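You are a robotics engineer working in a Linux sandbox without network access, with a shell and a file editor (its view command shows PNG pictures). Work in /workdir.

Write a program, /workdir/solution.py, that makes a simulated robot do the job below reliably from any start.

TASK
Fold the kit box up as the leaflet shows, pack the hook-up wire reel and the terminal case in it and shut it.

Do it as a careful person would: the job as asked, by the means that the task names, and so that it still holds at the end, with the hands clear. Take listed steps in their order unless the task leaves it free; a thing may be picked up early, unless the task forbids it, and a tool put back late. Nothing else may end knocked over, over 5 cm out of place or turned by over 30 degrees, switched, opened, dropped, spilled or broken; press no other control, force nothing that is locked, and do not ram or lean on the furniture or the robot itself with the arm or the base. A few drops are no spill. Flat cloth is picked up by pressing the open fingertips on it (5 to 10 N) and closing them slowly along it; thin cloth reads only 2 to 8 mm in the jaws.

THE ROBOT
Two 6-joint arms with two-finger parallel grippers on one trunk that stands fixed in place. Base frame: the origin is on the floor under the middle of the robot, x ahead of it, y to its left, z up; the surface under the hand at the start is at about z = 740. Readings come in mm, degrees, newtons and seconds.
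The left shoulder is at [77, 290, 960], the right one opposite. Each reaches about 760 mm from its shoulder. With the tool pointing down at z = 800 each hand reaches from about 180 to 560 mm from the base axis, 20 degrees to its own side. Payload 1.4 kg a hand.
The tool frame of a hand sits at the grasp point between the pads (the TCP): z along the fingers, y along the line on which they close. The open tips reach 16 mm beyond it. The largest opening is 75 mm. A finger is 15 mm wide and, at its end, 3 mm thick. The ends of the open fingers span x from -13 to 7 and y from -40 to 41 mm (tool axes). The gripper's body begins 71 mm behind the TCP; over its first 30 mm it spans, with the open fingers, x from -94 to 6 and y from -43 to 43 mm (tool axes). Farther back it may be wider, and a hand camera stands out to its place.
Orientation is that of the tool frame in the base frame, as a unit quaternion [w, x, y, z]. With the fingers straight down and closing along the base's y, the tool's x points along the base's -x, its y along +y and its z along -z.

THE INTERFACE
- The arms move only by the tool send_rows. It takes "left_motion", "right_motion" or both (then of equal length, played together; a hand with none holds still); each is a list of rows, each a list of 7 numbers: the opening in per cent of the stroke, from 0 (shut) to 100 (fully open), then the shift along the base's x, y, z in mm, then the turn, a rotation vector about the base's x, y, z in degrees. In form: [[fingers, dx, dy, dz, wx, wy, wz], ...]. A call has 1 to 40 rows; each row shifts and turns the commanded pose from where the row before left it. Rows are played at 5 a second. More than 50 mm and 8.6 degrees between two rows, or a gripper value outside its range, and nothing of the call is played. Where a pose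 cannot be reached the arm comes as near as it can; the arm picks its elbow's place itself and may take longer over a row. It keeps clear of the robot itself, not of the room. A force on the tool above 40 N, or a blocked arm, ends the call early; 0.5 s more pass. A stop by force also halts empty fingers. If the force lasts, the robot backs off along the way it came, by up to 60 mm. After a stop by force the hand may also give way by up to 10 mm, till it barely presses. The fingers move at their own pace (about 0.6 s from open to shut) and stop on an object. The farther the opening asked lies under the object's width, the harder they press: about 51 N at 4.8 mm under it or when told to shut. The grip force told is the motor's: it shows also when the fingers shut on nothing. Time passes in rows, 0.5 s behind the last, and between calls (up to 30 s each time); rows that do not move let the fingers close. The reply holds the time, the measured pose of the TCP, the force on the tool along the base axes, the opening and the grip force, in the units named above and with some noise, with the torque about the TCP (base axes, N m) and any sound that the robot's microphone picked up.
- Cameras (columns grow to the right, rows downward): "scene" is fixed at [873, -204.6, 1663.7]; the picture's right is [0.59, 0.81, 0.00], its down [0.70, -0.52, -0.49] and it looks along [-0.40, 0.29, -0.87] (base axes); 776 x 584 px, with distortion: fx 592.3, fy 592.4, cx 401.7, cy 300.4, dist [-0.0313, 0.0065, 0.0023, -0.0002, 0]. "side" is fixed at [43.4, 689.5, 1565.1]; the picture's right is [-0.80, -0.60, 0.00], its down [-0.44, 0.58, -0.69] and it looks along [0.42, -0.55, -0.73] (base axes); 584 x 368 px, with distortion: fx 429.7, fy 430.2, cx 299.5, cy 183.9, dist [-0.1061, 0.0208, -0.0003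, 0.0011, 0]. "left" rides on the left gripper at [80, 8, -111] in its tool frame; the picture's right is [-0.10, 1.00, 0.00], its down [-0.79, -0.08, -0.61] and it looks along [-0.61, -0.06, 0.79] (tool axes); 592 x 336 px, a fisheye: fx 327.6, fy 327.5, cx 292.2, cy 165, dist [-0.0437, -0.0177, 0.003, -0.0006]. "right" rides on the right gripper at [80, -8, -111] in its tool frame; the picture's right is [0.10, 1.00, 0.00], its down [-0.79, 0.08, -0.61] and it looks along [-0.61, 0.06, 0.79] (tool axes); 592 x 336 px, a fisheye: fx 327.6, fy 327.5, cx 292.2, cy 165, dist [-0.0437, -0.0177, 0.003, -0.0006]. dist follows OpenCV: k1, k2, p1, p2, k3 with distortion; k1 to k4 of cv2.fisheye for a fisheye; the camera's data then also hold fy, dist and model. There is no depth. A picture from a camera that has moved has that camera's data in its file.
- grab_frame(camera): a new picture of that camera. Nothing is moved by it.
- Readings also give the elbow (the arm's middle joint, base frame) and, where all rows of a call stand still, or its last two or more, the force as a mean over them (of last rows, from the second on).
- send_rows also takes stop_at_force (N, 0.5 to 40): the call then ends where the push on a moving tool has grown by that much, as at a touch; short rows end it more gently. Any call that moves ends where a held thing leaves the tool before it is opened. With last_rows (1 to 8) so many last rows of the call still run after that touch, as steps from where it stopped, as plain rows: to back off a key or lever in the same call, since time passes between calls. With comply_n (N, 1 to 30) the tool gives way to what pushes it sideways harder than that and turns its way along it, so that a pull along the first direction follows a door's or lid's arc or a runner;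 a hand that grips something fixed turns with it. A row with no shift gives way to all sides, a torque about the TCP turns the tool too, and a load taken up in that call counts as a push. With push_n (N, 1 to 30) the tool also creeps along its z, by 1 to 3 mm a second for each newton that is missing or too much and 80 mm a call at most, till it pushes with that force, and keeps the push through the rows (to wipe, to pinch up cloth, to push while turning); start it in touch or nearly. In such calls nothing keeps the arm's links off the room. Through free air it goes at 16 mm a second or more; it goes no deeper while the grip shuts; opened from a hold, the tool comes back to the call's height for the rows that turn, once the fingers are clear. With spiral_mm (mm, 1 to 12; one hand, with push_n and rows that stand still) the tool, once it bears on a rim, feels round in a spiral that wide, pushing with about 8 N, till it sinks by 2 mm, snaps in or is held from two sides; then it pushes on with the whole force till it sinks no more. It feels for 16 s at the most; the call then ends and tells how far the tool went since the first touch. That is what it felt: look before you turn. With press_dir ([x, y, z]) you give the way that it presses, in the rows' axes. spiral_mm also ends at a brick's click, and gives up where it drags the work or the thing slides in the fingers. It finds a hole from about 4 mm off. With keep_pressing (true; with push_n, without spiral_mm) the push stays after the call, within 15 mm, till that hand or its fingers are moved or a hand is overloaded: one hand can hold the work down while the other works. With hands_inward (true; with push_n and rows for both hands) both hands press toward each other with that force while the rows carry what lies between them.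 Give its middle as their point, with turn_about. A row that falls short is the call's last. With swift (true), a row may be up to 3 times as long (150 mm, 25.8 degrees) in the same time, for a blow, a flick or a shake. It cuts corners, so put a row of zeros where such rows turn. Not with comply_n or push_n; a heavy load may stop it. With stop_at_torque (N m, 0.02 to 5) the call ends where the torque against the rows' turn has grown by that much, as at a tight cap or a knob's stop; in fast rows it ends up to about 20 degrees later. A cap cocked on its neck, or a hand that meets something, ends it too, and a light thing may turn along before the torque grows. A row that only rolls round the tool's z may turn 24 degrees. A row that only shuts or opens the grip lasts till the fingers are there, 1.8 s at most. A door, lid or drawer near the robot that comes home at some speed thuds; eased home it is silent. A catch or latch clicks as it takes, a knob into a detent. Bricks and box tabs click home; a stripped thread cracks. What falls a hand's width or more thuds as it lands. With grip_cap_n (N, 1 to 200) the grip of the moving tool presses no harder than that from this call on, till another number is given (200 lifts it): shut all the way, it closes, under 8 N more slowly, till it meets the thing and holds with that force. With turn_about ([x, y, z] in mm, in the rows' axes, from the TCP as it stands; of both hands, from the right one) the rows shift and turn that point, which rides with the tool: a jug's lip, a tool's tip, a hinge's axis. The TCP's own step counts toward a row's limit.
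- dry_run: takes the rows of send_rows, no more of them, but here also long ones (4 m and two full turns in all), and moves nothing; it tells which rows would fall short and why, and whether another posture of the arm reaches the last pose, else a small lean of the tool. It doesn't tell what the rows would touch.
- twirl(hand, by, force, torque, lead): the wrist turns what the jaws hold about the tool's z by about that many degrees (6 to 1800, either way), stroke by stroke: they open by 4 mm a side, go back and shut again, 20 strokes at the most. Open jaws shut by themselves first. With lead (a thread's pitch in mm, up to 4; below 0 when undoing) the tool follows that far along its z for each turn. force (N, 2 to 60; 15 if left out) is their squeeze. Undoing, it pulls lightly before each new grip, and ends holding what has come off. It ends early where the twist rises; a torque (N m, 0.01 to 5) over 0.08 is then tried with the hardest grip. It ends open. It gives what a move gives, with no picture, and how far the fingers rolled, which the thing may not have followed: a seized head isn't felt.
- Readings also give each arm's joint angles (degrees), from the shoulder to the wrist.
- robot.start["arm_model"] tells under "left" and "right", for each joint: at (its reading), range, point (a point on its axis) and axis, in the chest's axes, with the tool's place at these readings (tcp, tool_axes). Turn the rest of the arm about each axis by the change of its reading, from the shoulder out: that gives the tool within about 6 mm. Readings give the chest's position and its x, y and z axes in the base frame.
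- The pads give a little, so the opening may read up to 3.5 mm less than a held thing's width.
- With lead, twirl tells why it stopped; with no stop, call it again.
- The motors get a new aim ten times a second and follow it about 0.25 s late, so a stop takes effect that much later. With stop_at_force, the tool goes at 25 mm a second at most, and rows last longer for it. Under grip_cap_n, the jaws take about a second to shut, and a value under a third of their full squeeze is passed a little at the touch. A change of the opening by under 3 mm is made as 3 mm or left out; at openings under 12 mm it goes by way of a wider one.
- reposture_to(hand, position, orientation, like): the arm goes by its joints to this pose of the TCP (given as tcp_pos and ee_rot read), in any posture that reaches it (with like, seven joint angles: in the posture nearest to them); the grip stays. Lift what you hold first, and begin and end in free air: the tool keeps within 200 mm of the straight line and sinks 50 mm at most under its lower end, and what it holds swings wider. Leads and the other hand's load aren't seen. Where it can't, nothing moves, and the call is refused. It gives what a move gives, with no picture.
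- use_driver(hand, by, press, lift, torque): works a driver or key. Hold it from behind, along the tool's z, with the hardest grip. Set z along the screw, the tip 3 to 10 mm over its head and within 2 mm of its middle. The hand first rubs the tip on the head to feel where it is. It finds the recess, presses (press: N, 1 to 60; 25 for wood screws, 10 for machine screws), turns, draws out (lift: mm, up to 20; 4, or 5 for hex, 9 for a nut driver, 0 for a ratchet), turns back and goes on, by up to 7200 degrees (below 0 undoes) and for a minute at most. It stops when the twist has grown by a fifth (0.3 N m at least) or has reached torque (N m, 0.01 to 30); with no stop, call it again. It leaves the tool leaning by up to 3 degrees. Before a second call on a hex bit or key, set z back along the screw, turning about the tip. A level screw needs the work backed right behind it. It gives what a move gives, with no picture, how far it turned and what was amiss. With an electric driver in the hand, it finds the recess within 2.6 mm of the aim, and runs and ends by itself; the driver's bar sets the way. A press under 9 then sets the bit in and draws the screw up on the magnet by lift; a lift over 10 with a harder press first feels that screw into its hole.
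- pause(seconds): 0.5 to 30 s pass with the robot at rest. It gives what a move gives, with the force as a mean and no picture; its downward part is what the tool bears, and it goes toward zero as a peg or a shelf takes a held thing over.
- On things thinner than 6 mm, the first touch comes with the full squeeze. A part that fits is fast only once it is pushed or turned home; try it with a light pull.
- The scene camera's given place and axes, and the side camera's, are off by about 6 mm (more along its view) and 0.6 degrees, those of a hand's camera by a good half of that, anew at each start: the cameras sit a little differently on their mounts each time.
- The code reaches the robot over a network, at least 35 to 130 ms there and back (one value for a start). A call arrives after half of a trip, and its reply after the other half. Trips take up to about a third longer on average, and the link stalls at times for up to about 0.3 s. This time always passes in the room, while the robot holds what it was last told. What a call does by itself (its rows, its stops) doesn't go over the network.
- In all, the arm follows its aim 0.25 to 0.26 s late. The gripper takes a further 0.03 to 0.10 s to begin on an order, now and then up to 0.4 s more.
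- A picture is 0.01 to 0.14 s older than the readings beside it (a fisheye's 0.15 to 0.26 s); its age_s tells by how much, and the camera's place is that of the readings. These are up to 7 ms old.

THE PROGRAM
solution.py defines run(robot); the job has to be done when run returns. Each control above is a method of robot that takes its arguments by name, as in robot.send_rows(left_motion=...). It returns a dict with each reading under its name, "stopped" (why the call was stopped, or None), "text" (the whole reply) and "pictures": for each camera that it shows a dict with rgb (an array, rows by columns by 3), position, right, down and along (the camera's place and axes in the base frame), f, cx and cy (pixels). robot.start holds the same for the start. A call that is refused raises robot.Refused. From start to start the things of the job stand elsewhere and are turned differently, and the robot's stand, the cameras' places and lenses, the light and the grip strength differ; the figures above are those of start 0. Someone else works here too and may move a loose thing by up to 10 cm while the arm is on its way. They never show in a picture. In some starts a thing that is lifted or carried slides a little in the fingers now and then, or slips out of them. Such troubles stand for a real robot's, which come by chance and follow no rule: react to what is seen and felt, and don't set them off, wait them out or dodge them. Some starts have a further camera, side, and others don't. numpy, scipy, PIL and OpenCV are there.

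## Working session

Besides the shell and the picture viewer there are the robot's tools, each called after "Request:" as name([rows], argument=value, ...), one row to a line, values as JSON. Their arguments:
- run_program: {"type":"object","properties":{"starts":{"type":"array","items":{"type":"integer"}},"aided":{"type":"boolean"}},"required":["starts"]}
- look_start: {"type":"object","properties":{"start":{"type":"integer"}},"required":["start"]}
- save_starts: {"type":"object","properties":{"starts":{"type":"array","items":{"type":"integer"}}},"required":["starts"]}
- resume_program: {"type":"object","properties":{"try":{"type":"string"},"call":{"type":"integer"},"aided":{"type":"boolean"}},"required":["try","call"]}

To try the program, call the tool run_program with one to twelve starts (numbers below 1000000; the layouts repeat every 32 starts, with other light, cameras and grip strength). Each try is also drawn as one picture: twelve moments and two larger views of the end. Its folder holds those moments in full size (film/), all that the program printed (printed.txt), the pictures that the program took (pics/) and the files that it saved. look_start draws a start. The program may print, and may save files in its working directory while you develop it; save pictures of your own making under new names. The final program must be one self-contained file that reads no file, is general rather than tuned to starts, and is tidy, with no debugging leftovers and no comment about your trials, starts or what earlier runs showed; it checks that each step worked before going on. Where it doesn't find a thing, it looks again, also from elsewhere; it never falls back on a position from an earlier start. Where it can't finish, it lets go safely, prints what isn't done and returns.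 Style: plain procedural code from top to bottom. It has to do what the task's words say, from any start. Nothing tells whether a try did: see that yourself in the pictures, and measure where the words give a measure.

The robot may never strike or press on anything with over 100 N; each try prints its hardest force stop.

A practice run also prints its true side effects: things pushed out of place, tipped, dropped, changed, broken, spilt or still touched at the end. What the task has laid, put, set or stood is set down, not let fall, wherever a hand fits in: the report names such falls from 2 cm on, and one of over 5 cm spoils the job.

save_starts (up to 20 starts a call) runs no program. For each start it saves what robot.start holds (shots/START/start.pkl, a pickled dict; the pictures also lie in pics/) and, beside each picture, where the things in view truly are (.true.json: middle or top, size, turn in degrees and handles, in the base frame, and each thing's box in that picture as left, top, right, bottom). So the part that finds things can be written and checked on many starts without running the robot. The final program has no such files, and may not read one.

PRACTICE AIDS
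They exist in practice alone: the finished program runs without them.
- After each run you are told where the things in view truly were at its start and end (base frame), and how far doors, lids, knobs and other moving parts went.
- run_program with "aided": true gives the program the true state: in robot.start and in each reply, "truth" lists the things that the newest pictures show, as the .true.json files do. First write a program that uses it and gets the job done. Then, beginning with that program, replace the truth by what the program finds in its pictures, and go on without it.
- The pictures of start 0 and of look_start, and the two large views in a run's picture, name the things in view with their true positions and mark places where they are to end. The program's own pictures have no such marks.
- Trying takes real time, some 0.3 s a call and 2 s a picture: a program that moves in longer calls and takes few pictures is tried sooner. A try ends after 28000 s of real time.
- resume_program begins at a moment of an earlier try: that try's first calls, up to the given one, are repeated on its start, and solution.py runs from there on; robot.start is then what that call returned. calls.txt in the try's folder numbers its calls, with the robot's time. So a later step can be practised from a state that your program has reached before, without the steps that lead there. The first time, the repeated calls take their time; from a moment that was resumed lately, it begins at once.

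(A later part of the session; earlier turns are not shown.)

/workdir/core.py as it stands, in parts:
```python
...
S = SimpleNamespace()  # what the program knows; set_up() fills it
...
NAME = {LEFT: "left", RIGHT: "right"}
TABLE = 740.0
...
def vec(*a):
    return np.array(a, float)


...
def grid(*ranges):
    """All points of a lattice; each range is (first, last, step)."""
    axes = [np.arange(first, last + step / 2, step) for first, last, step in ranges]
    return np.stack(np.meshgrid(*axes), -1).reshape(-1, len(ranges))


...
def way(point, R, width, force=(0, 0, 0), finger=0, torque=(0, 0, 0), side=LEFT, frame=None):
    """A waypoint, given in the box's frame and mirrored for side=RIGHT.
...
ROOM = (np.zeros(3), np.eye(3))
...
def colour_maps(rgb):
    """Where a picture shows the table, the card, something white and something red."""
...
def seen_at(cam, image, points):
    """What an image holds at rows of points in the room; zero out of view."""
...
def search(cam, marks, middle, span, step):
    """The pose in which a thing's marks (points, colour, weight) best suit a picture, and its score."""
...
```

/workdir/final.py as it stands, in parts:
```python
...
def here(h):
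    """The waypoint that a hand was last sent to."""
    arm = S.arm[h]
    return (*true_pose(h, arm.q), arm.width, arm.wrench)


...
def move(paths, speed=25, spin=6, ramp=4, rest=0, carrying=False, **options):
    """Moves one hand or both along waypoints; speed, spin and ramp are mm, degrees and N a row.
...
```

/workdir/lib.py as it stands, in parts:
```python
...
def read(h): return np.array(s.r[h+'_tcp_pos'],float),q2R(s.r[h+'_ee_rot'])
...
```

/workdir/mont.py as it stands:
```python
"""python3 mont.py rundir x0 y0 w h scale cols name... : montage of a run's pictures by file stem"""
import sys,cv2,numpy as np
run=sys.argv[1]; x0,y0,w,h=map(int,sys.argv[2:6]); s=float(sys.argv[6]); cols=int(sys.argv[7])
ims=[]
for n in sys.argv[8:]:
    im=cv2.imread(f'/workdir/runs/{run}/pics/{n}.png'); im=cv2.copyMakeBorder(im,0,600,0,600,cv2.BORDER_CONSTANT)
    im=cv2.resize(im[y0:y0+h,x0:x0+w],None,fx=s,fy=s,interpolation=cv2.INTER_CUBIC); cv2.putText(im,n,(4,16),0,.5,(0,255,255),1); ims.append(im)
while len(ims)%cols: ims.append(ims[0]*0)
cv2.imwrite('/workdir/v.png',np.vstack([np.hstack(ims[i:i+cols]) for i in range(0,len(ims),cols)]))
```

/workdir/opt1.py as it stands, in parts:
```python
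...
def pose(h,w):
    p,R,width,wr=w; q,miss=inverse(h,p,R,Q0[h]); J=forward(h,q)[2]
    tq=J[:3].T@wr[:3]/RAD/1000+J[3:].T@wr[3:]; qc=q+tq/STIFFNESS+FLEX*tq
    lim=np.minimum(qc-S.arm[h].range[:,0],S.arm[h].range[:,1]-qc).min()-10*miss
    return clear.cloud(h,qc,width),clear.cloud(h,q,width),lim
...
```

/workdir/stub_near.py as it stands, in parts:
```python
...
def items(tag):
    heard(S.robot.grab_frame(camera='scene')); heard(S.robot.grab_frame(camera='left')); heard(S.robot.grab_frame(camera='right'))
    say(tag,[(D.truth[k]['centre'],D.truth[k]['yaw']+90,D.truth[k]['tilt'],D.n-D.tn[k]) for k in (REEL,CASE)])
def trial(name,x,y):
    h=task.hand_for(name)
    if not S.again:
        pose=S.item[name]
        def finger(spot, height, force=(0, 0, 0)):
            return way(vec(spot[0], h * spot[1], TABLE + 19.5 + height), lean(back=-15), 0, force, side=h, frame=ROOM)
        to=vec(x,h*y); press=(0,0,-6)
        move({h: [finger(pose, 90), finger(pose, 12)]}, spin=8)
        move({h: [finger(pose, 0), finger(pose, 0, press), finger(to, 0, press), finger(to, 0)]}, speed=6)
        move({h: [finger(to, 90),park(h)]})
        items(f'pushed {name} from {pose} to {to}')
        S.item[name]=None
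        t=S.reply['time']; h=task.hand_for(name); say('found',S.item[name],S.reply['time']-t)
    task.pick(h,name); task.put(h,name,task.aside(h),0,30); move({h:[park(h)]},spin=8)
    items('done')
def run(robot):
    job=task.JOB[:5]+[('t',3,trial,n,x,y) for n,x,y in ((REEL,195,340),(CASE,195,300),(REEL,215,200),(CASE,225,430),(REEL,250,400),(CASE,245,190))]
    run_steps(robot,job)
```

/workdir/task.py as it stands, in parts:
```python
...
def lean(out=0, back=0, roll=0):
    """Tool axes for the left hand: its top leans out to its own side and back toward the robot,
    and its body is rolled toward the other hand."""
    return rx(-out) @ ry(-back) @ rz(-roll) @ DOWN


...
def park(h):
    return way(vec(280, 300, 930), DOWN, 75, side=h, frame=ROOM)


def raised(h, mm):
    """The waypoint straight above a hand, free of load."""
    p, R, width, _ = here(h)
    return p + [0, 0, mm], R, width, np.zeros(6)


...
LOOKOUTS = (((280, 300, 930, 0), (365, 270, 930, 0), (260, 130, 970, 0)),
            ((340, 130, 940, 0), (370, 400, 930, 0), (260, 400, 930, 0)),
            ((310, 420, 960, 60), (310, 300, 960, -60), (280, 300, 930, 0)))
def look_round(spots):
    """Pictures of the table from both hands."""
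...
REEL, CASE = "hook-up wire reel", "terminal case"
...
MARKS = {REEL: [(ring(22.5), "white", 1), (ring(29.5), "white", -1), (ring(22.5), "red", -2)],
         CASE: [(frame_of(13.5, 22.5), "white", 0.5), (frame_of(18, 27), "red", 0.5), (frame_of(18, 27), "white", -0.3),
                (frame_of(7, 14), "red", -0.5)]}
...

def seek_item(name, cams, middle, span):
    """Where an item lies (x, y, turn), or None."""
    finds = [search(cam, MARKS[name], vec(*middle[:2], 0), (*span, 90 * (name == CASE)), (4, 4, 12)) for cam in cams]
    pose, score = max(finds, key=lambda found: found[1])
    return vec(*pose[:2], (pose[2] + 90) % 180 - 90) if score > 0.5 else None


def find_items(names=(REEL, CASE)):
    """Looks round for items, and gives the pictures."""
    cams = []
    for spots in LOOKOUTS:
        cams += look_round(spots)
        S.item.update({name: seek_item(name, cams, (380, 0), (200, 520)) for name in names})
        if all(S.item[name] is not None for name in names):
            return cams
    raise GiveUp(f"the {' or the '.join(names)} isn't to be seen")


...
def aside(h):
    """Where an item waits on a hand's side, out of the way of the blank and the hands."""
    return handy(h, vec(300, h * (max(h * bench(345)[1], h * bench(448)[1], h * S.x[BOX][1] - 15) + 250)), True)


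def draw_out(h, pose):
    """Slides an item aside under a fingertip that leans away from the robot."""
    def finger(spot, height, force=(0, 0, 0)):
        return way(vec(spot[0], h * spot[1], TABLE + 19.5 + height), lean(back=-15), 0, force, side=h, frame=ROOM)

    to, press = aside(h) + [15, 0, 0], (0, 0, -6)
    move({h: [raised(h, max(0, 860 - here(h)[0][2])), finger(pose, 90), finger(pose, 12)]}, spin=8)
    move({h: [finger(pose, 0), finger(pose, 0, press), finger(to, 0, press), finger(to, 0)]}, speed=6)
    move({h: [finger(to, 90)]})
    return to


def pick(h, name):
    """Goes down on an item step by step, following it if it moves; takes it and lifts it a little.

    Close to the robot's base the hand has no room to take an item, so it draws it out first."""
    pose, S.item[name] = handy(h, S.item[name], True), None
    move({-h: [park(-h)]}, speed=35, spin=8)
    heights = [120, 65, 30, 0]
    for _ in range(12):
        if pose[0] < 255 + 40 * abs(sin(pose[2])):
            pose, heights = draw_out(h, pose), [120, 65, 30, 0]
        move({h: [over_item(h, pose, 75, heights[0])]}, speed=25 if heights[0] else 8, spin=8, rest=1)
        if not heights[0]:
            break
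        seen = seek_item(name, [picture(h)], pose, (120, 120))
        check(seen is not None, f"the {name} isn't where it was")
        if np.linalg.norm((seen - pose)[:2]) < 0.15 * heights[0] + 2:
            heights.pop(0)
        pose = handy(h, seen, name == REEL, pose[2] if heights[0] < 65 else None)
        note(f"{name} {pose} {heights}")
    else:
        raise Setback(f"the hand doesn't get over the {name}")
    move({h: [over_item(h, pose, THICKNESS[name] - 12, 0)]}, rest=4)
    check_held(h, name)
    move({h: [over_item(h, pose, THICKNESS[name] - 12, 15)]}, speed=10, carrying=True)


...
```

```bash
cd /workdir && cp final.py solution.py; for r in 088_start2 088_start9; do echo == $r; grep -E "pushed|found|done|SETBACK|!!|FAILED|items|reel \[|case \[" runs/$r/out.txt | cut -c1-210; done
```

```text
== 088_start2
      items [([312.0, -229.0, 749.0], 1.0, 0), ([331.0, 216.0, 749.0], 1.0, 0)]
      items [([312.0, -229.0, 749.0], 1.0, 0), ([331.0, 216.0, 749.0], 1.0, 0)]
      items [([312.0, -229.0, 749.0], 1.0, 0), ([331.0, 216.0, 749.0], 1.0, 0)]
      items [([312.0, -229.0, 749.0], 1.0, 0), ([331.0, 216.0, 749.0], 1.0, 0)]
      items [([312.0, -229.0, 749.0], 1.0, 0), ([331.0, 216.0, 749.0], 1.0, 0)]
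      items [([312.0, -229.0, 749.0], 1.0, 0), ([331.0, 216.0, 749.0], 1.0, 0)]
      items [([312.0, -229.0, 749.0], 1.0, 0), ([331.0, 216.0, 749.0], 1.0, 0)]
      items [([312.0, -229.0, 749.0], 1.0, 0), ([331.0, 216.0, 749.0], 1.0, 0)]
      items [([312.0, -229.0, 749.0], 1.0, 0), ([331.0, 216.0, 749.0], 1.0, 0)]
      items [([312.0, -229.0, 749.0], 1.0, 0), ([331.0, 216.0, 749.0], 1.0, 0)]
      items [([312.0, -229.0, 749.0], 1.0, 0), ([331.0, 216.0, 749.0], 1.0, 0)]
      items [([312.0, -229.0, 749.0], 1.0, 0), ([331.0, 216.0, 749.0], 1.0, 0)]
      items [([312.0, -229.0, 749.0], 1.0, 0), ([331.0, 216.0, 749.0], 1.0, 0)]
[40]   hook-up wire reel [ 320.  -234.7  -22.2] [65, 30, 0]
      items [([312.0, -229.0, 749.0], 1.0, 0), ([331.0, 216.0, 749.0], 1.0, 0)]
[42]   hook-up wire reel [ 319.6 -233.8  -21.9] [30, 0]
      items [([312.0, -229.0, 749.0], 1.0, 0), ([331.0, 216.0, 749.0], 1.0, 0)]
[44]   hook-up wire reel [ 319.1 -232.9  -21.7] [0]
      items [([291.0, -275.0, 749.0], -10.0, 0), ([331.0, 216.0, 749.0], 1.0, 0)]
pushed hook-up wire reel from [ 299.1 -279.4    0. ] to [ 195. -340.] [([201.0, -334.0, 749.0], -11.0, 0, 0), ([331.0, 216.0, 749.0], 1.0, 0, 0)]
      items [([201.0, -334.0, 749.0], -11.0, 0), ([331.0, 216.0, 749.0], 1.0, 0)]
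      items [([201.0, -334.0, 749.0], -11.0, 0), ([331.0, 216.0, 749.0], 1.0, 0)]
      items [([201.0, -334.0, 749.0], -11.0, 0), ([331.0, 216.0, 749.0], 1.0, 0)]
      items [([201.0, -334.0, 749.0], -11.0, 0), ([331.0, 216.0, 749.0], 1.0, 0)]
      items [([201.0, -334.0, 749.0], -11.0, 0), ([331.0, 216.0, 749.0], 1.0, 0)]
      items [([201.0, -334.0, 749.0], -11.0, 0), ([331.0, 216.0, 749.0], 1.0, 0)]
      items [([201.0, -334.0, 749.0], -11.0, 0), ([331.0, 216.0, 749.0], 1.0, 0)]
      items [([201.0, -334.0, 749.0], -11.0, 0), ([331.0, 216.0, 749.0], 1.0, 0)]
      items [([201.0, -334.0, 749.0], -11.0, 0), ([331.0, 216.0, 749.0], 1.0, 0)]
      items [([201.0, -334.0, 749.0], -11.0, 0), ([331.0, 216.0, 749.0], 1.0, 0)]
      items [([201.0, -334.0, 749.0], -11.0, 0), ([331.0, 216.0, 749.0], 1.0, 0)]
      items [([201.0, -334.0, 749.0], -11.0, 0), ([331.0, 216.0, 749.0], 1.0, 0)]
      items [([201.0, -334.0, 749.0], -11.0, 0), ([331.0, 216.0, 749.0], 1.0, 0)]
      items [([201.0, -334.0, 749.0], -11.0, 0), ([331.0, 216.0, 749.0], 1.0, 0)]
      items [([201.0, -334.0, 749.0], -11.0, 0), ([331.0, 216.0, 749.0], 1.0, 0)]
      items [([201.0, -334.0, 749.0], -11.0, 0), ([331.0, 216.0, 749.0], 1.0, 0)]
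      items [([201.0, -334.0, 749.0], -11.0, 0), ([331.0, 216.0, 749.0], 1.0, 0)]
      items [([201.0, -334.0, 749.0], -11.0, 0), ([331.0, 216.0, 749.0], 1.0, 0)]
found [ 205.8 -342.2    0. ] 23.599999999999994
      items [([301.0, -273.0, 749.0], -10.0, 0), ([331.0, 216.0, 749.0], 1.0, 0)]
[93]   hook-up wire reel [ 309.2 -278.5  -32.2] [65, 30, 0]
      items [([301.0, -273.0, 749.0], -10.0, 0), ([331.0, 216.0, 749.0], 1.0, 0)]
[95]   hook-up wire reel [ 307.9 -277.7  -31.9] [30, 0]
      items [([301.0, -273.0, 749.0], -10.0, 0), ([331.0, 216.0, 749.0], 1.0, 0)]
[97]   hook-up wire reel [ 307.9 -279.   -32.3] [0]
      items [([292.0, -271.0, 749.0], -10.0, 0), ([331.0, 216.0, 749.0], 1.0, 0)]
done [([292.0, -271.0, 749.0], -10.0, 0, 0), ([331.0, 216.0, 749.0], 1.0, 0, 0)]
[113] !! ["left hand out of reach, approached as far as the arm can: row 3 (row 3: the arm would meet the robot's body; short by 22.0 mm and 0.0 degrees)"]
[113] SETBACK a pose is out of reach ['trial:18', 'move:377']
      items [([292.0, -271.0, 749.0], -10.0, 0), ([198.0, 291.0, 749.0], 3.0, 0)]
[127] SETBACK the terminal case isn't where it was ['trial:22', 'pick:217', 'check:26']
      items [([292.0, -271.0, 749.0], -10.0, 0), ([198.0, 291.0, 749.0], 3.0, 0)]
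      items [([292.0, -271.0, 749.0], -10.0, 0), ([198.0, 291.0, 749.0], 3.0, 0)]
      items [([292.0, -271.0, 749.0], -10.0, 0), ([198.0, 291.0, 749.0], 3.0, 0)]
      items [([292.0, -271.0, 749.0], -10.0, 0), ([198.0, 291.0, 749.0], 3.0, 0)]
      items [([292.0, -271.0, 749.0], -10.0, 0), ([198.0, 291.0, 749.0], 3.0, 0)]
      items [([292.0, -271.0, 749.0], -10.0, 0), ([198.0, 291.0, 749.0], 3.0, 0)]
      items [([292.0, -271.0, 749.0], -10.0, 0), ([198.0, 291.0, 749.0], 3.0, 0)]
      items [([292.0, -271.0, 749.0], -10.0, 0), ([198.0, 291.0, 749.0], 3.0, 0)]
      items [([292.0, -271.0, 749.0], -10.0, 0), ([198.0, 291.0, 749.0], 3.0, 0)]
      items [([292.0, -271.0, 749.0], -10.0, 0), ([198.0, 291.0, 749.0], 3.0, 0)]
      items [([292.0, -271.0, 749.0], -10.0, 0), ([198.0, 291.0, 749.0], 3.0, 0)]
      items [([292.0, -271.0, 749.0], -10.0, 0), ([198.0, 291.0, 749.0], 3.0, 0)]
      items [([292.0, -271.0, 749.0], -10.0, 0), ([198.0, 291.0, 749.0], 3.0, 0)]
      items [([292.0, -271.0, 749.0], -10.0, 0), ([198.0, 291.0, 749.0], 3.0, 0)]
      items [([292.0, -271.0, 749.0], -10.0, 0), ([198.0, 291.0, 749.0], 3.0, 0)]
      items [([292.0, -271.0, 749.0], -10.0, 0), ([198.0, 291.0, 749.0], 3.0, 0)]
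      items [([292.0, -271.0, 749.0], -10.0, 0), ([198.0, 291.0, 749.0], 3.0, 0)]
      items [([292.0, -271.0, 749.0], -10.0, 0), ([198.0, 291.0, 749.0], 3.0, 0)]
      items [([292.0, -271.0, 749.0], -10.0, 0), ([198.0, 291.0, 749.0], 3.0, 0)]
      items [([292.0, -271.0, 749.0], -10.0, 0), ([198.0, 291.0, 749.0], 3.0, 0)]
      items [([292.0, -271.0, 749.0], -10.0, 0), ([198.0, 291.0, 749.0], 3.0, 0)]
      items [([292.0, -271.0, 749.0], -10.0, 0), ([198.0, 291.0, 749.0], 3.0, 0)]
      items [([292.0, -271.0, 749.0], -10.0, 0), ([198.0, 291.0, 749.0], 3.0, 0)]
      items [([292.0, -271.0, 749.0], -10.0, 0), ([198.0, 291.0, 749.0], 3.0, 0)]
      items [([292.0, -271.0, 749.0], -10.0, 0), ([302.0, 231.0, 749.0], 2.0, 0)]
[178]   terminal case [313.2 233.7   0.7] [65, 30, 0]
      items [([292.0, -271.0, 749.0], -10.0, 0), ([302.0, 231.0, 749.0], 2.0, 0)]
[180]   terminal case [312.8 233.2   2. ] [30, 0]
      items [([292.0, -271.0, 749.0], -10.0, 0), ([302.0, 231.0, 749.0], 2.0, 0)]
[182]   terminal case [311.9 233.7   2. ] [0]
      items [([292.0, -271.0, 749.0], -10.0, 0), ([287.0, 233.0, 749.0], 21.0, 0)]
done [([292.0, -271.0, 749.0], -10.0, 0, 0), ([287.0, 233.0, 749.0], 21.0, 0, 0)]
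pushed hook-up wire reel from [ 300.4 -276.8    0. ] to [ 215. -200.] [([213.0, -195.0, 749.0], -9.0, 0, 0), ([287.0, 233.0, 749.0], 21.0, 0, 0)]
      items [([213.0, -195.0, 749.0], -9.0, 0), ([287.0, 233.0, 749.0], 21.0, 0)]
      items [([213.0, -195.0, 749.0], -9.0, 0), ([287.0, 233.0, 749.0], 21.0, 0)]
      items [([213.0, -195.0, 749.0], -9.0, 0), ([287.0, 233.0, 749.0], 21.0, 0)]
      items [([213.0, -195.0, 749.0], -9.0, 0), ([287.0, 233.0, 749.0], 21.0, 0)]
      items [([213.0, -195.0, 749.0], -9.0, 0), ([287.0, 233.0, 749.0], 21.0, 0)]
      items [([213.0, -195.0, 749.0], -9.0, 0), ([287.0, 233.0, 749.0], 21.0, 0)]
found [ 222.2 -194.2    0. ] 4.800000000000011
      items [([299.0, -275.0, 749.0], -9.0, 0), ([287.0, 233.0, 749.0], 21.0, 0)]
[216]   hook-up wire reel [ 308.8 -278.1  -32.1] [65, 30, 0]
      items [([299.0, -275.0, 749.0], -9.0, 0), ([287.0, 233.0, 749.0], 21.0, 0)]
[218]   hook-up wire reel [ 307.4 -278.6  -32.2] [30, 0]
      items [([299.0, -275.0, 749.0], -9.0, 0), ([287.0, 233.0, 749.0], 21.0, 0)]
[220]   hook-up wire reel [ 308.3 -278.1  -32.1] [0]
      items [([289.0, -273.0, 749.0], -9.0, 0), ([287.0, 233.0, 749.0], 21.0, 0)]
done [([289.0, -273.0, 749.0], -9.0, 0, 0), ([287.0, 233.0, 749.0], 21.0, 0, 0)]
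pushed terminal case from [298.2 235.   20.7] to [225. 430.] [([289.0, -273.0, 749.0], -9.0, 0, 0), ([221.0, 427.0, 749.0], 22.0, 0, 0)]
      items [([289.0, -273.0, 749.0], -9.0, 0), ([221.0, 427.0, 749.0], 22.0, 0)]
      items [([289.0, -273.0, 749.0], -9.0, 0), ([221.0, 427.0, 749.0], 22.0, 0)]
      items [([289.0, -273.0, 749.0], -9.0, 0), ([221.0, 427.0, 749.0], 22.0, 0)]
      items [([289.0, -273.0, 749.0], -9.0, 0), ([221.0, 427.0, 749.0], 22.0, 0)]
      items [([289.0, -273.0, 749.0], -9.0, 0), ([221.0, 427.0, 749.0], 22.0, 0)]
      items [([289.0, -273.0, 749.0], -9.0, 0), ([221.0, 427.0, 749.0], 22.0, 0)]
found [235.1 426.2  20.7] 4.800000000000011
      items [([289.0, -273.0, 749.0], -9.0, 0), ([295.0, 245.0, 749.0], 22.0, 0)]
[256]   terminal case [306.6 246.6  23.3] [65, 30, 0]
      items [([289.0, -273.0, 749.0], -9.0, 0), ([295.0, 245.0, 749.0], 22.0, 0)]
[258]   terminal case [305.2 246.6  22. ] [30, 0]
      items [([289.0, -273.0, 749.0], -9.0, 0), ([295.0, 245.0, 749.0], 22.0, 0)]
[260]   terminal case [304.3 246.1  20.7] [0]
      items [([289.0, -273.0, 749.0], -9.0, 0), ([291.0, 234.0, 749.0], 21.0, 0)]
done [([289.0, -273.0, 749.0], -9.0, 0, 0), ([291.0, 234.0, 749.0], 21.0, 0, 0)]
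pushed hook-up wire reel from [ 298.2 -277.2    0. ] to [ 250. -400.] [([245.0, -391.0, 749.0], -10.0, 0, 0), ([291.0, 234.0, 749.0], 21.0, 0, 0)]
      items [([245.0, -391.0, 749.0], -10.0, 0), ([291.0, 234.0, 749.0], 21.0, 0)]
      items [([245.0, -391.0, 749.0], -10.0, 0), ([291.0, 234.0, 749.0], 21.0, 0)]
      items [([245.0, -391.0, 749.0], -10.0, 0), ([291.0, 234.0, 749.0], 21.0, 0)]
      items [([245.0, -391.0, 749.0], -10.0, 0), ([291.0, 234.0, 749.0], 21.0, 0)]
      items [([245.0, -391.0, 749.0], -10.0, 0), ([291.0, 234.0, 749.0], 21.0, 0)]
      items [([245.0, -391.0, 749.0], -10.0, 0), ([291.0, 234.0, 749.0], 21.0, 0)]
found [ 256.  -393.3    0. ] 4.800000000000011
      items [([299.0, -280.0, 749.0], -9.0, 0), ([291.0, 234.0, 749.0], 21.0, 0)]
[294]   hook-up wire reel [ 309.7 -282.6  -33.2] [65, 30, 0]
      items [([299.0, -280.0, 749.0], -9.0, 0), ([291.0, 234.0, 749.0], 21.0, 0)]
[296]   hook-up wire reel [ 307.  -283.   -33.3] [30, 0]
      items [([299.0, -280.0, 749.0], -9.0, 0), ([291.0, 234.0, 749.0], 21.0, 0)]
[298]   hook-up wire reel [ 306.1 -283.   -33.2] [0]
      items [([288.0, -272.0, 749.0], -7.0, 0), ([291.0, 234.0, 749.0], 21.0, 0)]
done [([288.0, -272.0, 749.0], -7.0, 0, 0), ([291.0, 234.0, 749.0], 21.0, 0, 0)]
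pushed terminal case from [301.8 235.9  20.7] to [245. 190.] [([288.0, -272.0, 749.0], -7.0, 0, 0), ([245.0, 190.0, 749.0], 21.0, 0, 0)]
      items [([288.0, -272.0, 749.0], -7.0, 0), ([245.0, 190.0, 749.0], 21.0, 0)]
      items [([288.0, -272.0, 749.0], -7.0, 0), ([245.0, 190.0, 749.0], 21.0, 0)]
      items [([288.0, -272.0, 749.0], -7.0, 0), ([245.0, 190.0, 749.0], 21.0, 0)]
      items [([288.0, -272.0, 749.0], -7.0, 0), ([245.0, 190.0, 749.0], 21.0, 0)]
      items [([288.0, -272.0, 749.0], -7.0, 0), ([245.0, 190.0, 749.0], 21.0, 0)]
      items [([288.0, -272.0, 749.0], -7.0, 0), ([245.0, 190.0, 749.0], 21.0, 0)]
found [255.6 190.2  20.7] 4.800000000000011
      items [([288.0, -272.0, 749.0], -7.0, 0), ([299.0, 230.0, 749.0], 21.0, 0)]
[332]   terminal case [310.6 231.   20.7] [65, 30, 0]
      items [([288.0, -272.0, 749.0], -7.0, 0), ([299.0, 230.0, 749.0], 21.0, 0)]
[334]   terminal case [309.2 231.9  20.7] [30, 0]
      items [([288.0, -272.0, 749.0], -7.0, 0), ([299.0, 230.0, 749.0], 21.0, 0)]
[336]   terminal case [308.8 231.4  20.7] [0]
      items [([288.0, -272.0, 749.0], -7.0, 0), ([286.0, 234.0, 749.0], 22.0, 0)]
done [([288.0, -272.0, 749.0], -7.0, 0, 0), ([286.0, 234.0, 749.0], 22.0, 0, 0)]
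== 088_start9
      items [([391.0, -109.0, 749.0], -5.0, 0), ([397.0, 383.0, 749.0], 2.0, 0)]
      items [([391.0, -109.0, 749.0], -5.0, 0), ([397.0, 383.0, 749.0], 2.0, 0)]
      items [([391.0, -109.0, 749.0], -5.0, 0), ([397.0, 383.0, 749.0], 2.0, 0)]
      items [([391.0, -109.0, 749.0], -5.0, 0), ([397.0, 383.0, 749.0], 2.0, 0)]
      items [([391.0, -109.0, 749.0], -5.0, 0), ([397.0, 383.0, 749.0], 2.0, 0)]
      items [([391.0, -109.0, 749.0], -5.0, 0), ([397.0, 383.0, 749.0], 2.0, 0)]
      items [([391.0, -109.0, 749.0], -5.0, 0), ([397.0, 383.0, 749.0], 2.0, 0)]
      items [([391.0, -109.0, 749.0], -5.0, 0), ([397.0, 383.0, 749.0], 2.0, 0)]
      items [([391.0, -109.0, 749.0], -5.0, 0), ([397.0, 383.0, 749.0], 2.0, 0)]
      items [([391.0, -109.0, 749.0], -5.0, 0), ([397.0, 383.0, 749.0], 2.0, 0)]
      items [([391.0, -109.0, 749.0], -5.0, 0), ([397.0, 383.0, 749.0], 2.0, 0)]
      items [([391.0, -109.0, 749.0], -5.0, 0), ([397.0, 383.0, 749.0], 2.0, 0)]
      items [([391.0, -109.0, 749.0], -5.0, 0), ([397.0, 383.0, 749.0], 2.0, 0)]
[40]   hook-up wire reel [ 397.3 -107.1   -5.3] [65, 30, 0]
      items [([391.0, -109.0, 749.0], -5.0, 0), ([397.0, 383.0, 749.0], 2.0, 0)]
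[42]   hook-up wire reel [ 396.  -108.    -5.3] [30, 0]
      items [([391.0, -109.0, 749.0], -5.0, 0), ([397.0, 383.0, 749.0], 2.0, 0)]
[44]   hook-up wire reel [ 395.6 -107.6   -5.2] [0]
      items [([294.0, -264.0, 749.0], -29.0, 0), ([397.0, 383.0, 749.0], 2.0, 0)]
      items [([294.0, -264.0, 749.0], -29.0, 0), ([397.0, 383.0, 749.0], 2.0, 0)]
[57]   terminal case [398.2 389.3   2. ] [65, 30, 0]
      items [([294.0, -264.0, 749.0], -29.0, 0), ([397.0, 383.0, 749.0], 2.0, 0)]
[59]   terminal case [397.8 390.2   2. ] [30, 0]
      items [([294.0, -264.0, 749.0], -29.0, 0), ([427.0, 438.0, 749.0], 3.0, 0)]
[61]   terminal case [427.1 444.    2. ] [30, 0]
      items [([294.0, -264.0, 749.0], -29.0, 0), ([427.0, 438.0, 749.0], 3.0, 0)]
[63]   terminal case [427.1 444.9   2. ] [0]
      items [([294.0, -264.0, 749.0], -29.0, 0), ([298.0, 315.0, 749.0], 43.0, 0)]
[75] !! ['heard: thud']
pushed hook-up wire reel from [ 299.6 -265.     0. ] to [ 195. -340.] [([18.0, -208.0, 55.0], 114.0, 0, 0), ([298.0, 315.0, 749.0], 43.0, 0, 0)]
      items [([18.0, -208.0, 55.0], 114.0, 0), ([298.0, 315.0, 749.0], 43.0, 0)]
      items [([18.0, -208.0, 55.0], 114.0, 0), ([298.0, 315.0, 749.0], 43.0, 0)]
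      items [([18.0, -208.0, 55.0], 114.0, 0), ([298.0, 315.0, 749.0], 43.0, 0)]
      items [([18.0, -208.0, 55.0], 114.0, 0), ([298.0, 315.0, 749.0], 43.0, 0)]
      items [([17.0, -208.0, 55.0], 114.0, 0), ([298.0, 315.0, 749.0], 43.0, 0)]
      items [([17.0, -208.0, 55.0], 114.0, 0), ([298.0, 315.0, 749.0], 43.0, 0)]
found [234.7 -78.7   0. ] 4.900000000000006
      items [([18.0, -208.0, 55.0], 114.0, 0), ([298.0, 315.0, 749.0], 43.0, 0)]
[94] SETBACK the hook-up wire reel isn't where it was ['trial:22', 'pick:217', 'check:26']
      items [([18.0, -208.0, 55.0], 114.0, 0), ([298.0, 315.0, 749.0], 43.0, 0)]
      items [([18.0, -208.0, 55.0], 114.0, 0), ([298.0, 315.0, 749.0], 43.0, 0)]
      items [([18.0, -208.0, 55.0], 114.0, 0), ([298.0, 315.0, 749.0], 43.0, 0)]
      items [([18.0, -208.0, 55.0], 114.0, 0), ([298.0, 315.0, 749.0], 43.0, 0)]
      items [([17.0, -208.0, 55.0], 114.0, 0), ([298.0, 315.0, 749.0], 43.0, 0)]
      items [([17.0, -208.0, 55.0], 114.0, 0), ([298.0, 315.0, 749.0], 43.0, 0)]
      items [([18.0, -208.0, 55.0], 114.0, 0), ([281.0, 337.0, 749.0], 46.0, 0)]
[119] SETBACK the hook-up wire reel isn't where it was ['trial:22', 'pick:217', 'check:26']
      items [([18.0, -208.0, 55.0], 114.0, 0), ([281.0, 337.0, 749.0], 46.0, 0)]
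      items [([18.0, -208.0, 55.0], 114.0, 0), ([281.0, 337.0, 749.0], 46.0, 0)]
      items [([18.0, -208.0, 55.0], 114.0, 0), ([281.0, 337.0, 749.0], 46.0, 0)]
      items [([18.0, -208.0, 55.0], 114.0, 0), ([281.0, 337.0, 749.0], 46.0, 0)]
      items [([17.0, -208.0, 55.0], 114.0, 0), ([281.0, 337.0, 749.0], 46.0, 0)]
      items [([17.0, -208.0, 55.0], 114.0, 0), ([281.0, 337.0, 749.0], 46.0, 0)]
      items [([18.0, -208.0, 55.0], 114.0, 0), ([281.0, 337.0, 749.0], 46.0, 0)]
      items [([18.0, -208.0, 55.0], 114.0, 0), ([281.0, 337.0, 749.0], 46.0, 0)]
      items [([18.0, -208.0, 55.0], 114.0, 0), ([281.0, 337.0, 749.0], 46.0, 0)]
      items [([18.0, -208.0, 55.0], 114.0, 0), ([281.0, 337.0, 749.0], 46.0, 0)]
      items [([17.0, -208.0, 55.0], 114.0, 0), ([281.0, 337.0, 749.0], 46.0, 0)]
      items [([17.0, -208.0, 55.0], 114.0, 0), ([281.0, 337.0, 749.0], 46.0, 0)]
      items [([18.0, -208.0, 55.0], 114.0, 0), ([280.0, 338.0, 749.0], 46.0, 0)]
[153] SETBACK the hook-up wire reel isn't where it was ['trial:22', 'pick:217', 'check:26']
FAILED GiveUp('a step went wrong too often') ['attempt:1054']
```

View /workdir/runs/088_start9/film.png

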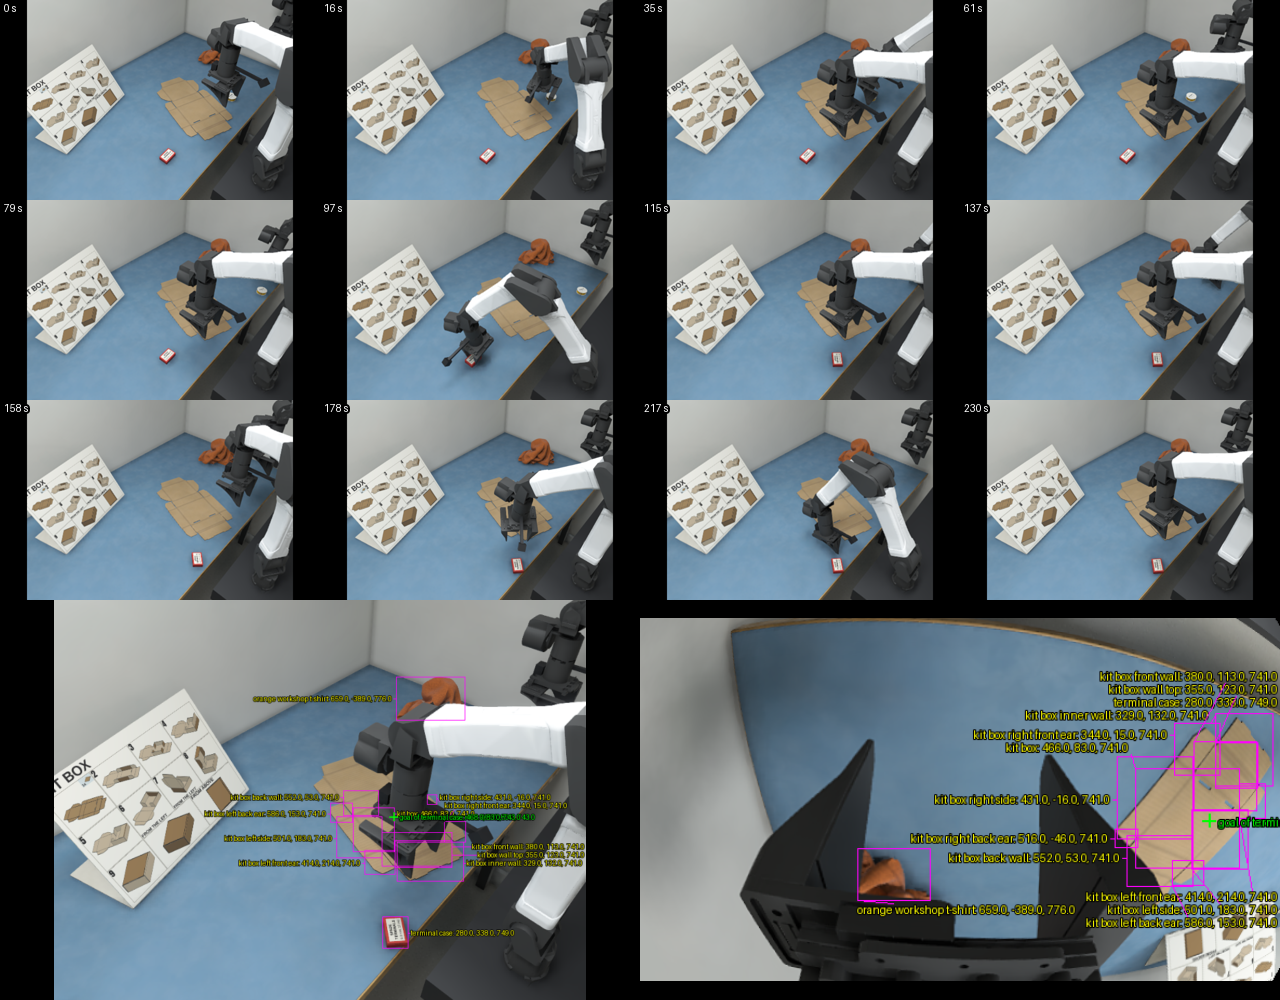

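```bash
cd /workdir && cat regress.py | head -60; ls runs/088_start9/pics | grep png | tr '\n' ' '
```

```text
"""compare the rows of two versions in a nominal offline run"""
import sys,pickle,types,re,numpy as np,shots
def load(*paths):
    m=types.ModuleType('m'); src='\n'.join(open(p).read() for p in paths).replace('from core import *',''); exec(src,m.__dict__); return m
def play(m,n):
    log=[]
    class Fake:
        start=dict(pickle.load(open('/workdir/shots/0/start.pkl','rb')),text='heard: click')
        def send_rows(s,**kw): log.append(kw); return s.start
        pause=reposture_to=send_rows
    S=m.S; rj=m.read_joints; m.read_joints=lambda h: S.arm[h].q if hasattr(S.arm[h],'q') else rj(h)
    m.look=m.picture=lambda *a,**k: None; m.find_fingertips=m.check=lambda *a: None; m.width_of=lambda h: 6; m.lag=lambda h: np.zeros(3)
    m.seek_item=lambda name,cams,mid,*a: m.vec(*mid)
    T=shots.load(n); m.set_up(Fake()); b=T['kit box']; S.x[m.BOX]=*b['centre'][:2],b['yaw']+90; S.clutter=np.zeros((0,3))
    S.item={k:m.vec(*T[k]['centre'][:2],(T[k]['yaw']+90)*(k==m.CASE)) for k in (m.REEL,m.CASE)}
    for st in m.JOB[1:]:
        f,*a=st[2:] if isinstance(st[0],str) else st[1:]
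        if f.__name__!='map_table': f(*a)
    m.withdraw()
    return log
A=play(load(*sys.argv[1].split(',')),3); B=play(load(*sys.argv[2].split(',')),3)
print(len(A),len(B),max(np.abs(np.subtract(a[k],b[k])).max() for a,b in zip(A,B) for k in a if k!='hand'))
000_left.png 000_right.png 000_scene.png 000_side.png 002_left.png 003_right.png 005_left.png 006_right.png 009_left.png 010_right.png 011_left.png 012_right.png 015_left.png 018_left.png 020_left.png 023_left.png 025_right.png 028_right.png 030_right.png 033_right.png 036_left.png 037_right.png 040_left.png 041_right.png 043_left.png 044_right.png 048_right.png 050_right.png 053_right.png 064_right.png 069_left.png 071_left.png 073_left.png 076_left.png 087_left.png 094_scene.png 095_left.png 096_right.png 098_left.png 099_right.png 101_left.png 102_right.png 104_left.png 105_right.png 113_right.png 114_scene.png 122_left.png 123_right.png 125_left.png 126_right.png 128_left.png 129_right.png 132_left.png 133_right.png 141_left.png 142_scene.png 149_left.png 150_right.png 153_left.png 154_right.png 156_left.png 157_right.png 159_left.png 160_right.png 163_left.png 164_right.png 166_left.png 167_right.png 169_left.png 170_right.png 178_left.png 179_scene.png 185_scene.png 
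```

```bash
cd /workdir && cat > fp.py <<'EOF'
"""offline item search on a dev run's pictures"""
import pickle,sys,glob,json,numpy as np,cv2
from core import *
import core,task
from task import *
np.set_printoptions(precision=0,suppress=True,linewidth=200)
def load(run):
    cams,arm=pickle.load(open(f'runs/{run}/cams.pkl','rb')); S.arm=arm
    files={}
    for f in sorted(glob.glob(f'runs/{run}/pics/*_left.json')+glob.glob(f'runs/{run}/pics/*_right.json')):
        if '/000_' not in f: files[f]=np.array(json.load(open(f))['position'])
    S.tint={}; out=[]; used=set()
    for c in cams:
        cam=c['cam']
        if 'hand' not in cam: continue
        f=next((f for f,p in files.items() if f not in used and np.abs(p-cam['position']).max()<0.11),None)
        if f is None: continue
        used.add(f); h=cam['hand']
        cam['rgb']=cv2.imread(f[:-4]+'png')[...,::-1]; S.x=c['x']
        for k in NAME: S.arm[k].slack=c['slack'][k]
        cam['soft']=cv2.GaussianBlur(cam['rgb'].astype(np.float32),(0,0),0.7)
        if h not in S.tint:
            colours = seen_at(cam, cam["soft"], grid((260, 700, 10), (-400, 400, 10), (TABLE, TABLE, 1))[None])[0]
            colours = colours[(colours.max(1) > 70) & (colours.max(1) < 250)]
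            warm = colours[:, 0] / colours[:, 2]
            table = np.median(colours[warm <= np.percentile(warm, 35)], 0)
            S.tint[h] = np.float32(vec(0.8, 1, 1.11) * table[1] / table)
        cam['soft']*=S.tint[h]; cam.update(colour_maps(cam['soft']))
        yield f.split('/')[-1][:-5],c,cam
if __name__=='__main__':
  for f,c,cam in load(sys.argv[1]):
    if c['tag']!='pic': continue
    o=f
    for name in (REEL,CASE):
        p,s=search(cam,MARKS[name],vec(380,0,0),(200,520,90*(name==CASE)),(4,4,12))
        t=c['truth'].get(name); e=np.linalg.norm(p[:2]-t['centre'][:2]) if t else 999
        o+=f'  {name[-4:]} {s:.2f} {p} {"ok" if e<25 else "FALSE" if s>0.3 else "-"}'
    print(o)
EOF
python3 fp.py 088_start9; python3 mont.py 088_start9 0 0 592 336 0.7 3 105_right 113_right 132_left 141_left 163_left 178_left
```

```text
002_left  reel 0.62 [ 396. -110.    0.] ok  case 0.52 [393. 380.   3.] ok
003_right  reel 0.89 [ 391. -127.    0.] ok  case 0.34 [204. -75.  18.] FALSE
005_left  reel 0.72 [ 399. -111.    0.] ok  case 0.72 [394. 380.   3.] ok
006_right  reel 0.91 [ 393. -117.    0.] ok  case 0.33 [ 391. -120.   61.] FALSE
009_left  reel 0.83 [ 395. -107.    0.] ok  case 0.47 [388. 379.   2.] ok
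010_right  reel 0.86 [ 384. -126.    0.] ok  case 0.37 [419. 339. -17.] FALSE
036_left  reel 0.73 [386. -96.   0.] ok  case 0.52 [396. 387.   2.] ok
037_right  reel 0.81 [ 393. -115.    0.] ok  case 0.33 [200. -58.  19.] FALSE
040_left  reel 0.82 [390. -97.   0.] ok  case 0.75 [397. 388.   2.] ok
041_right  reel 0.88 [ 395. -114.    0.] ok  case 0.32 [ 392. -117.   63.] FALSE
043_left  reel 0.82 [ 394. -104.    0.] ok  case 0.51 [400. 386.   1.] ok
044_right  reel 0.80 [ 396. -111.    0.] ok  case 0.34 [396. 373.  -7.] ok
048_right  reel 1.00 [ 397. -107.    0.] ok  case 0.32 [ 396. -107.  -27.] FALSE
050_right  reel 1.00 [ 396. -108.    0.] ok  case 0.33 [ 395. -107.  -45.] FALSE
053_right  reel 1.00 [ 396. -108.    0.] ok  case 0.33 [ 395. -110.  -87.] FALSE
064_right  reel 1.00 [ 300. -265.    0.] ok  case 0.32 [ 300. -266.   78.] FALSE
069_left  reel 0.49 [507. 358.   0.] FALSE  case 0.92 [398. 389.   2.] ok
071_left  reel 0.44 [218. 470.   0.] FALSE  case 0.94 [398. 390.   2.] ok
073_left  reel 0.49 [246. 455.   0.] FALSE  case 0.63 [427. 444.   2.] ok
076_left  reel 0.47 [436. 444.   0.] FALSE  case 0.93 [427. 445.   2.] ok
087_left  reel 0.38 [208. -86.   0.] FALSE  case 0.94 [299. 321.  43.] ok
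095_left  reel 0.52 [436. 271.   0.] FALSE  case 0.85 [297. 321.  43.] ok
096_right  reel 0.37 [191. -18.   0.] FALSE  case 0.33 [193. -41.  21.] FALSE
101_left  reel 0.59 [235. -79.   0.] FALSE  case 0.37 [228. -76. -21.] FALSE
102_right  reel 0.57 [237.  92.   0.] FALSE  case 0.34 [235.  78.  27.] FALSE
104_left  reel 0.39 [309. 324.   0.] FALSE  case 0.59 [301. 318.  43.] ok
105_right  reel 0.42 [ 221. -490.    0.] FALSE  case 0.36 [299. 313.  23.] ok
113_right  reel 0.33 [ 223. -202.    0.] FALSE  case 0.31 [ 212. -199.   26.] FALSE
125_left  reel 0.36 [192. -69.   0.] FALSE  case 0.86 [299. 320.  42.] ok
126_right  reel 0.36 [191. -32.   0.] FALSE  case 0.34 [196. -60.  18.] FALSE
128_left  reel 0.33 [348. 399.   0.] FALSE  case 0.20 [ 581. -421.   39.] -
129_right  reel 0.56 [236.  92.   0.] FALSE  case 0.34 [234.  79.  26.] FALSE
132_left  reel 0.43 [ 192. -305.    0.] FALSE  case 0.56 [301. 316.  43.] ok
133_right  reel 0.48 [186. 317.   0.] FALSE  case 0.35 [300. 312.  62.] ok
141_left  reel 0.39 [422. 420.   0.] FALSE  case 0.41 [284. 342.  43.] ok
149_left  reel 0.42 [189. -65.   0.] FALSE  case 0.87 [282. 341.  46.] ok
150_right  reel 0.36 [192. -20.   0.] FALSE  case 0.33 [188.  93. -65.] FALSE
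153_left  reel 0.27 [245. -83.   0.] -  case 0.20 [ 575. -416.   30.] -
154_right  reel 0.49 [236.  96.   0.] FALSE  case 0.34 [236.  76.  23.] FALSE
156_left  reel 0.38 [292. 344.   0.] FALSE  case 0.58 [285. 339.  46.] ok
157_right  reel 0.41 [187. 325.   0.] FALSE  case 0.36 [282. 336.  67.] ok
163_left  reel 0.37 [289. 347.   0.] FALSE  case 0.87 [282. 342.  46.] ok
164_right  reel 0.42 [190. -32.   0.] FALSE  case 0.33 [192. -57.  18.] FALSE
166_left  reel 0.22 [248. -88.   0.] -  case 0.20 [ 572. -402.   39.] -
167_right  reel 0.56 [237.  92.   0.] FALSE  case 0.34 [235.  79.  25.] FALSE
169_left  reel 0.36 [291. 344.   0.] FALSE  case 0.58 [285. 338.  46.] ok
170_right  reel 0.45 [186. 324.   0.] FALSE  case 0.36 [282. 336.  70.] ok
178_left  reel 0.36 [215. -72.   0.] FALSE  case 0.41 [283. 343.  43.] ok
```

View /workdir/v.png

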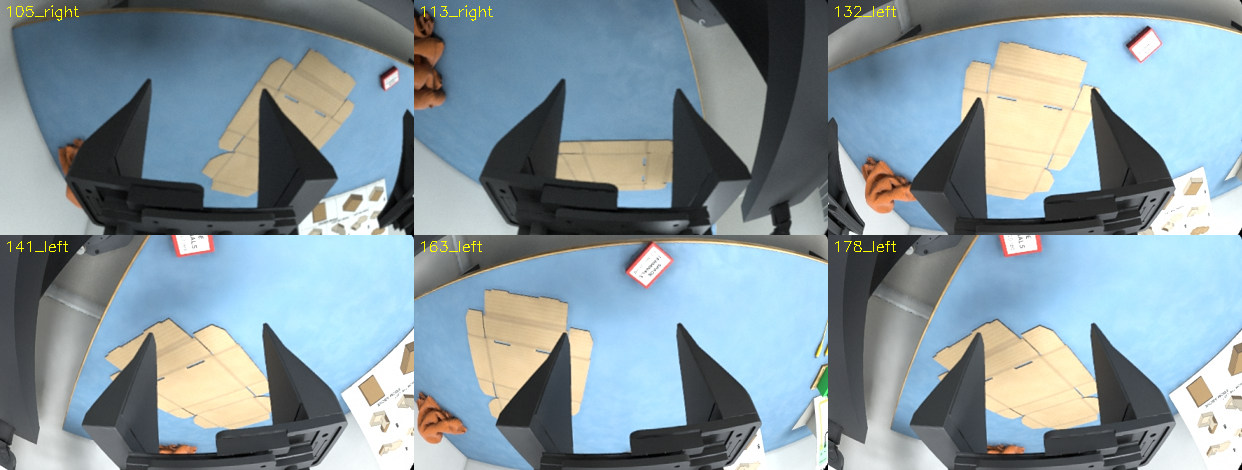

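```bash
cd /workdir && python3 - <<'EOF'
s=open('task.py').read()
s=s.replace("def seek_item(name, cams, middle, span):","def seek_item(name, cams, middle, span, least=0.5):")
s=s.replace("(pose[2] + 90) % 180 - 90) if score > 0.5 else None","(pose[2] + 90) % 180 - 90) if score > least else None")
s=s.replace('''    """Looks round for items, and gives the pictures."""
    cams = []
    for spots in LOOKOUTS:
        cams += look_round(spots)
        S.item.update({name: seek_item(name, cams, (380, 0), (200, 520)) for name in names})''','''    """Looks round for items, and gives the pictures; a poor match counts only after the last round."""
    cams = []
    for spots, least in zip(LOOKOUTS, (0.68, 0.68, 0.5)):
        cams += look_round(spots)
        S.item.update({name: seek_item(name, cams, (380, 0), (200, 520), least) for name in names})''')
old=s[s.index("def draw_out"):s.index("def pick(h, name):")]
s=s.replace(old,'''def draw_out(h, pose):
    """Slides an item aside under a fingertip that leans away from the robot."""
    def finger(spot, height, down=0):
        tip = vec(max(spot[0], 205 + height / 3), h * spot[1], TABLE + 19.5 + height)
        return way(tip, lean(back=-15), 0, (0, 0, -down), side=h, frame=ROOM)

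    to = aside(h) + [15, 0, 0]
    move({h: [raised(h, max(0, 860 - here(h)[0][2])), finger(pose, 90), finger(pose, 12)]}, spin=8)
    move({h: [finger(pose, 0), finger(pose, 0, 6), finger(to, 0, 6), finger(to, 0)]}, speed=6)
    move({h: [finger(to, 90)]})
    return to


''')
open('task.py','w').write(s)
t=open('stub_near.py').read()
t=t.replace("move({h: [finger(to, 90),park(h)]})","move({h: [finger(to, 20),finger(to+[50,0], 90),park(h)]})")
t=t.replace("((REEL,195,340),(CASE,195,300),(REEL,215,200),(CASE,225,430),(REEL,250,400),(CASE,245,190))","((REEL,192,290),(CASE,192,290),(REEL,200,380),(CASE,205,350))")
open('stub_near.py','w').write(t)
EOF
cp stub_near.py solution.py; python3 - <<'EOF'
import json,glob
for n in range(32):
    d=json.load(open(f'/workdir/shots/{n}/pics/000_scene.true.json'))
    d=d if isinstance(d,list) else d.get('things',list(d.values()))
    for f in glob.glob(f'/workdir/shots/{n}/pics/000_*.true.json'):
        e=json.load(open(f)); d+= e if isinstance(e,list) else e.get('things',list(e.values()))
    T={t['name']:t for t in d if isinstance(t,dict)}
    g=lambda k: T[k].get('centre') if k in T else None
    print(n,g('orange workshop t-shirt'),g('yellow patch lead'),g('hook-up wire reel'),g('terminal case'))
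EOF
```

```text
0 None None [387.0, -248.0, 749.0] [378.0, 189.0, 749.0]
1 None None [291.0, -289.0, 749.0] [315.0, 158.0, 749.0]
2 None None [312.0, -229.0, 749.0] [331.0, 216.0, 749.0]
3 None None [307.0, -210.0, 749.0] [303.0, 244.0, 749.0]
4 None None [452.0, -239.0, 749.0] [416.0, 273.0, 749.0]
5 None None [353.0, -128.0, 749.0] [318.0, 271.0, 749.0]
6 None None [344.0, -319.0, 749.0] [335.0, 183.0, 749.0]
7 None None [367.0, -246.0, 749.0] [396.0, 218.0, 749.0]
8 None None [370.0, -334.0, 749.0] [393.0, 171.0, 749.0]
9 [659.0, -389.0, 776.0] None [391.0, -109.0, 749.0] [397.0, 383.0, 749.0]
10 None None [287.0, -124.0, 749.0] [299.0, 383.0, 749.0]
11 [559.0, -489.0, 776.0] None [314.0, -240.0, 749.0] [296.0, 277.0, 749.0]
12 None None [390.0, -268.0, 749.0] [394.0, 233.0, 749.0]
13 None None [389.0, -223.0, 749.0] [405.0, 258.0, 749.0]
14 [609.0, -439.0, 776.0] None [389.0, -149.0, 749.0] [351.0, 279.0, 749.0]
15 None None [369.0, -232.0, 749.0] [379.0, 193.0, 749.0]
16 [559.0, -388.0, 776.0] None [313.0, -76.0, 749.0] [327.0, 367.0, 749.0]
17 None None [380.0, -242.0, 749.0] [358.0, 195.0, 749.0]
18 None [270.0, 608.0, 742.0] [304.0, -292.0, 749.0] [326.0, 179.0, 749.0]
19 None None [320.0, -275.0, 749.0] [303.0, 196.0, 749.0]
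20 None None [367.0, -229.0, 749.0] [364.0, 194.0, 749.0]
21 None None [311.0, -328.0, 749.0] [310.0, 181.0, 749.0]
22 None None [303.0, -191.0, 749.0] [343.0, 294.0, 749.0]
23 None None [419.0, -236.0, 749.0] [441.0, 265.0, 749.0]
24 None None [303.0, -188.0, 749.0] [301.0, 315.0, 749.0]
25 None None [361.0, -179.0, 749.0] [386.0, 272.0, 749.0]
26 None None [328.0, -179.0, 749.0] [303.0, 286.0, 749.0]
27 None None [379.0, -276.0, 749.0] [382.0, 205.0, 749.0]
28 None [320.0, 658.0, 742.0] [360.0, -267.0, 749.0] [391.0, 222.0, 749.0]
29 [559.0, -438.0, 776.0] None [337.0, -143.0, 749.0] [302.0, 286.0, 749.0]
30 None None [293.0, -147.0, 749.0] [292.0, 307.0, 749.0]
31 None None [290.0, -246.0, 749.0] [311.0, 224.0, 749.0]
```

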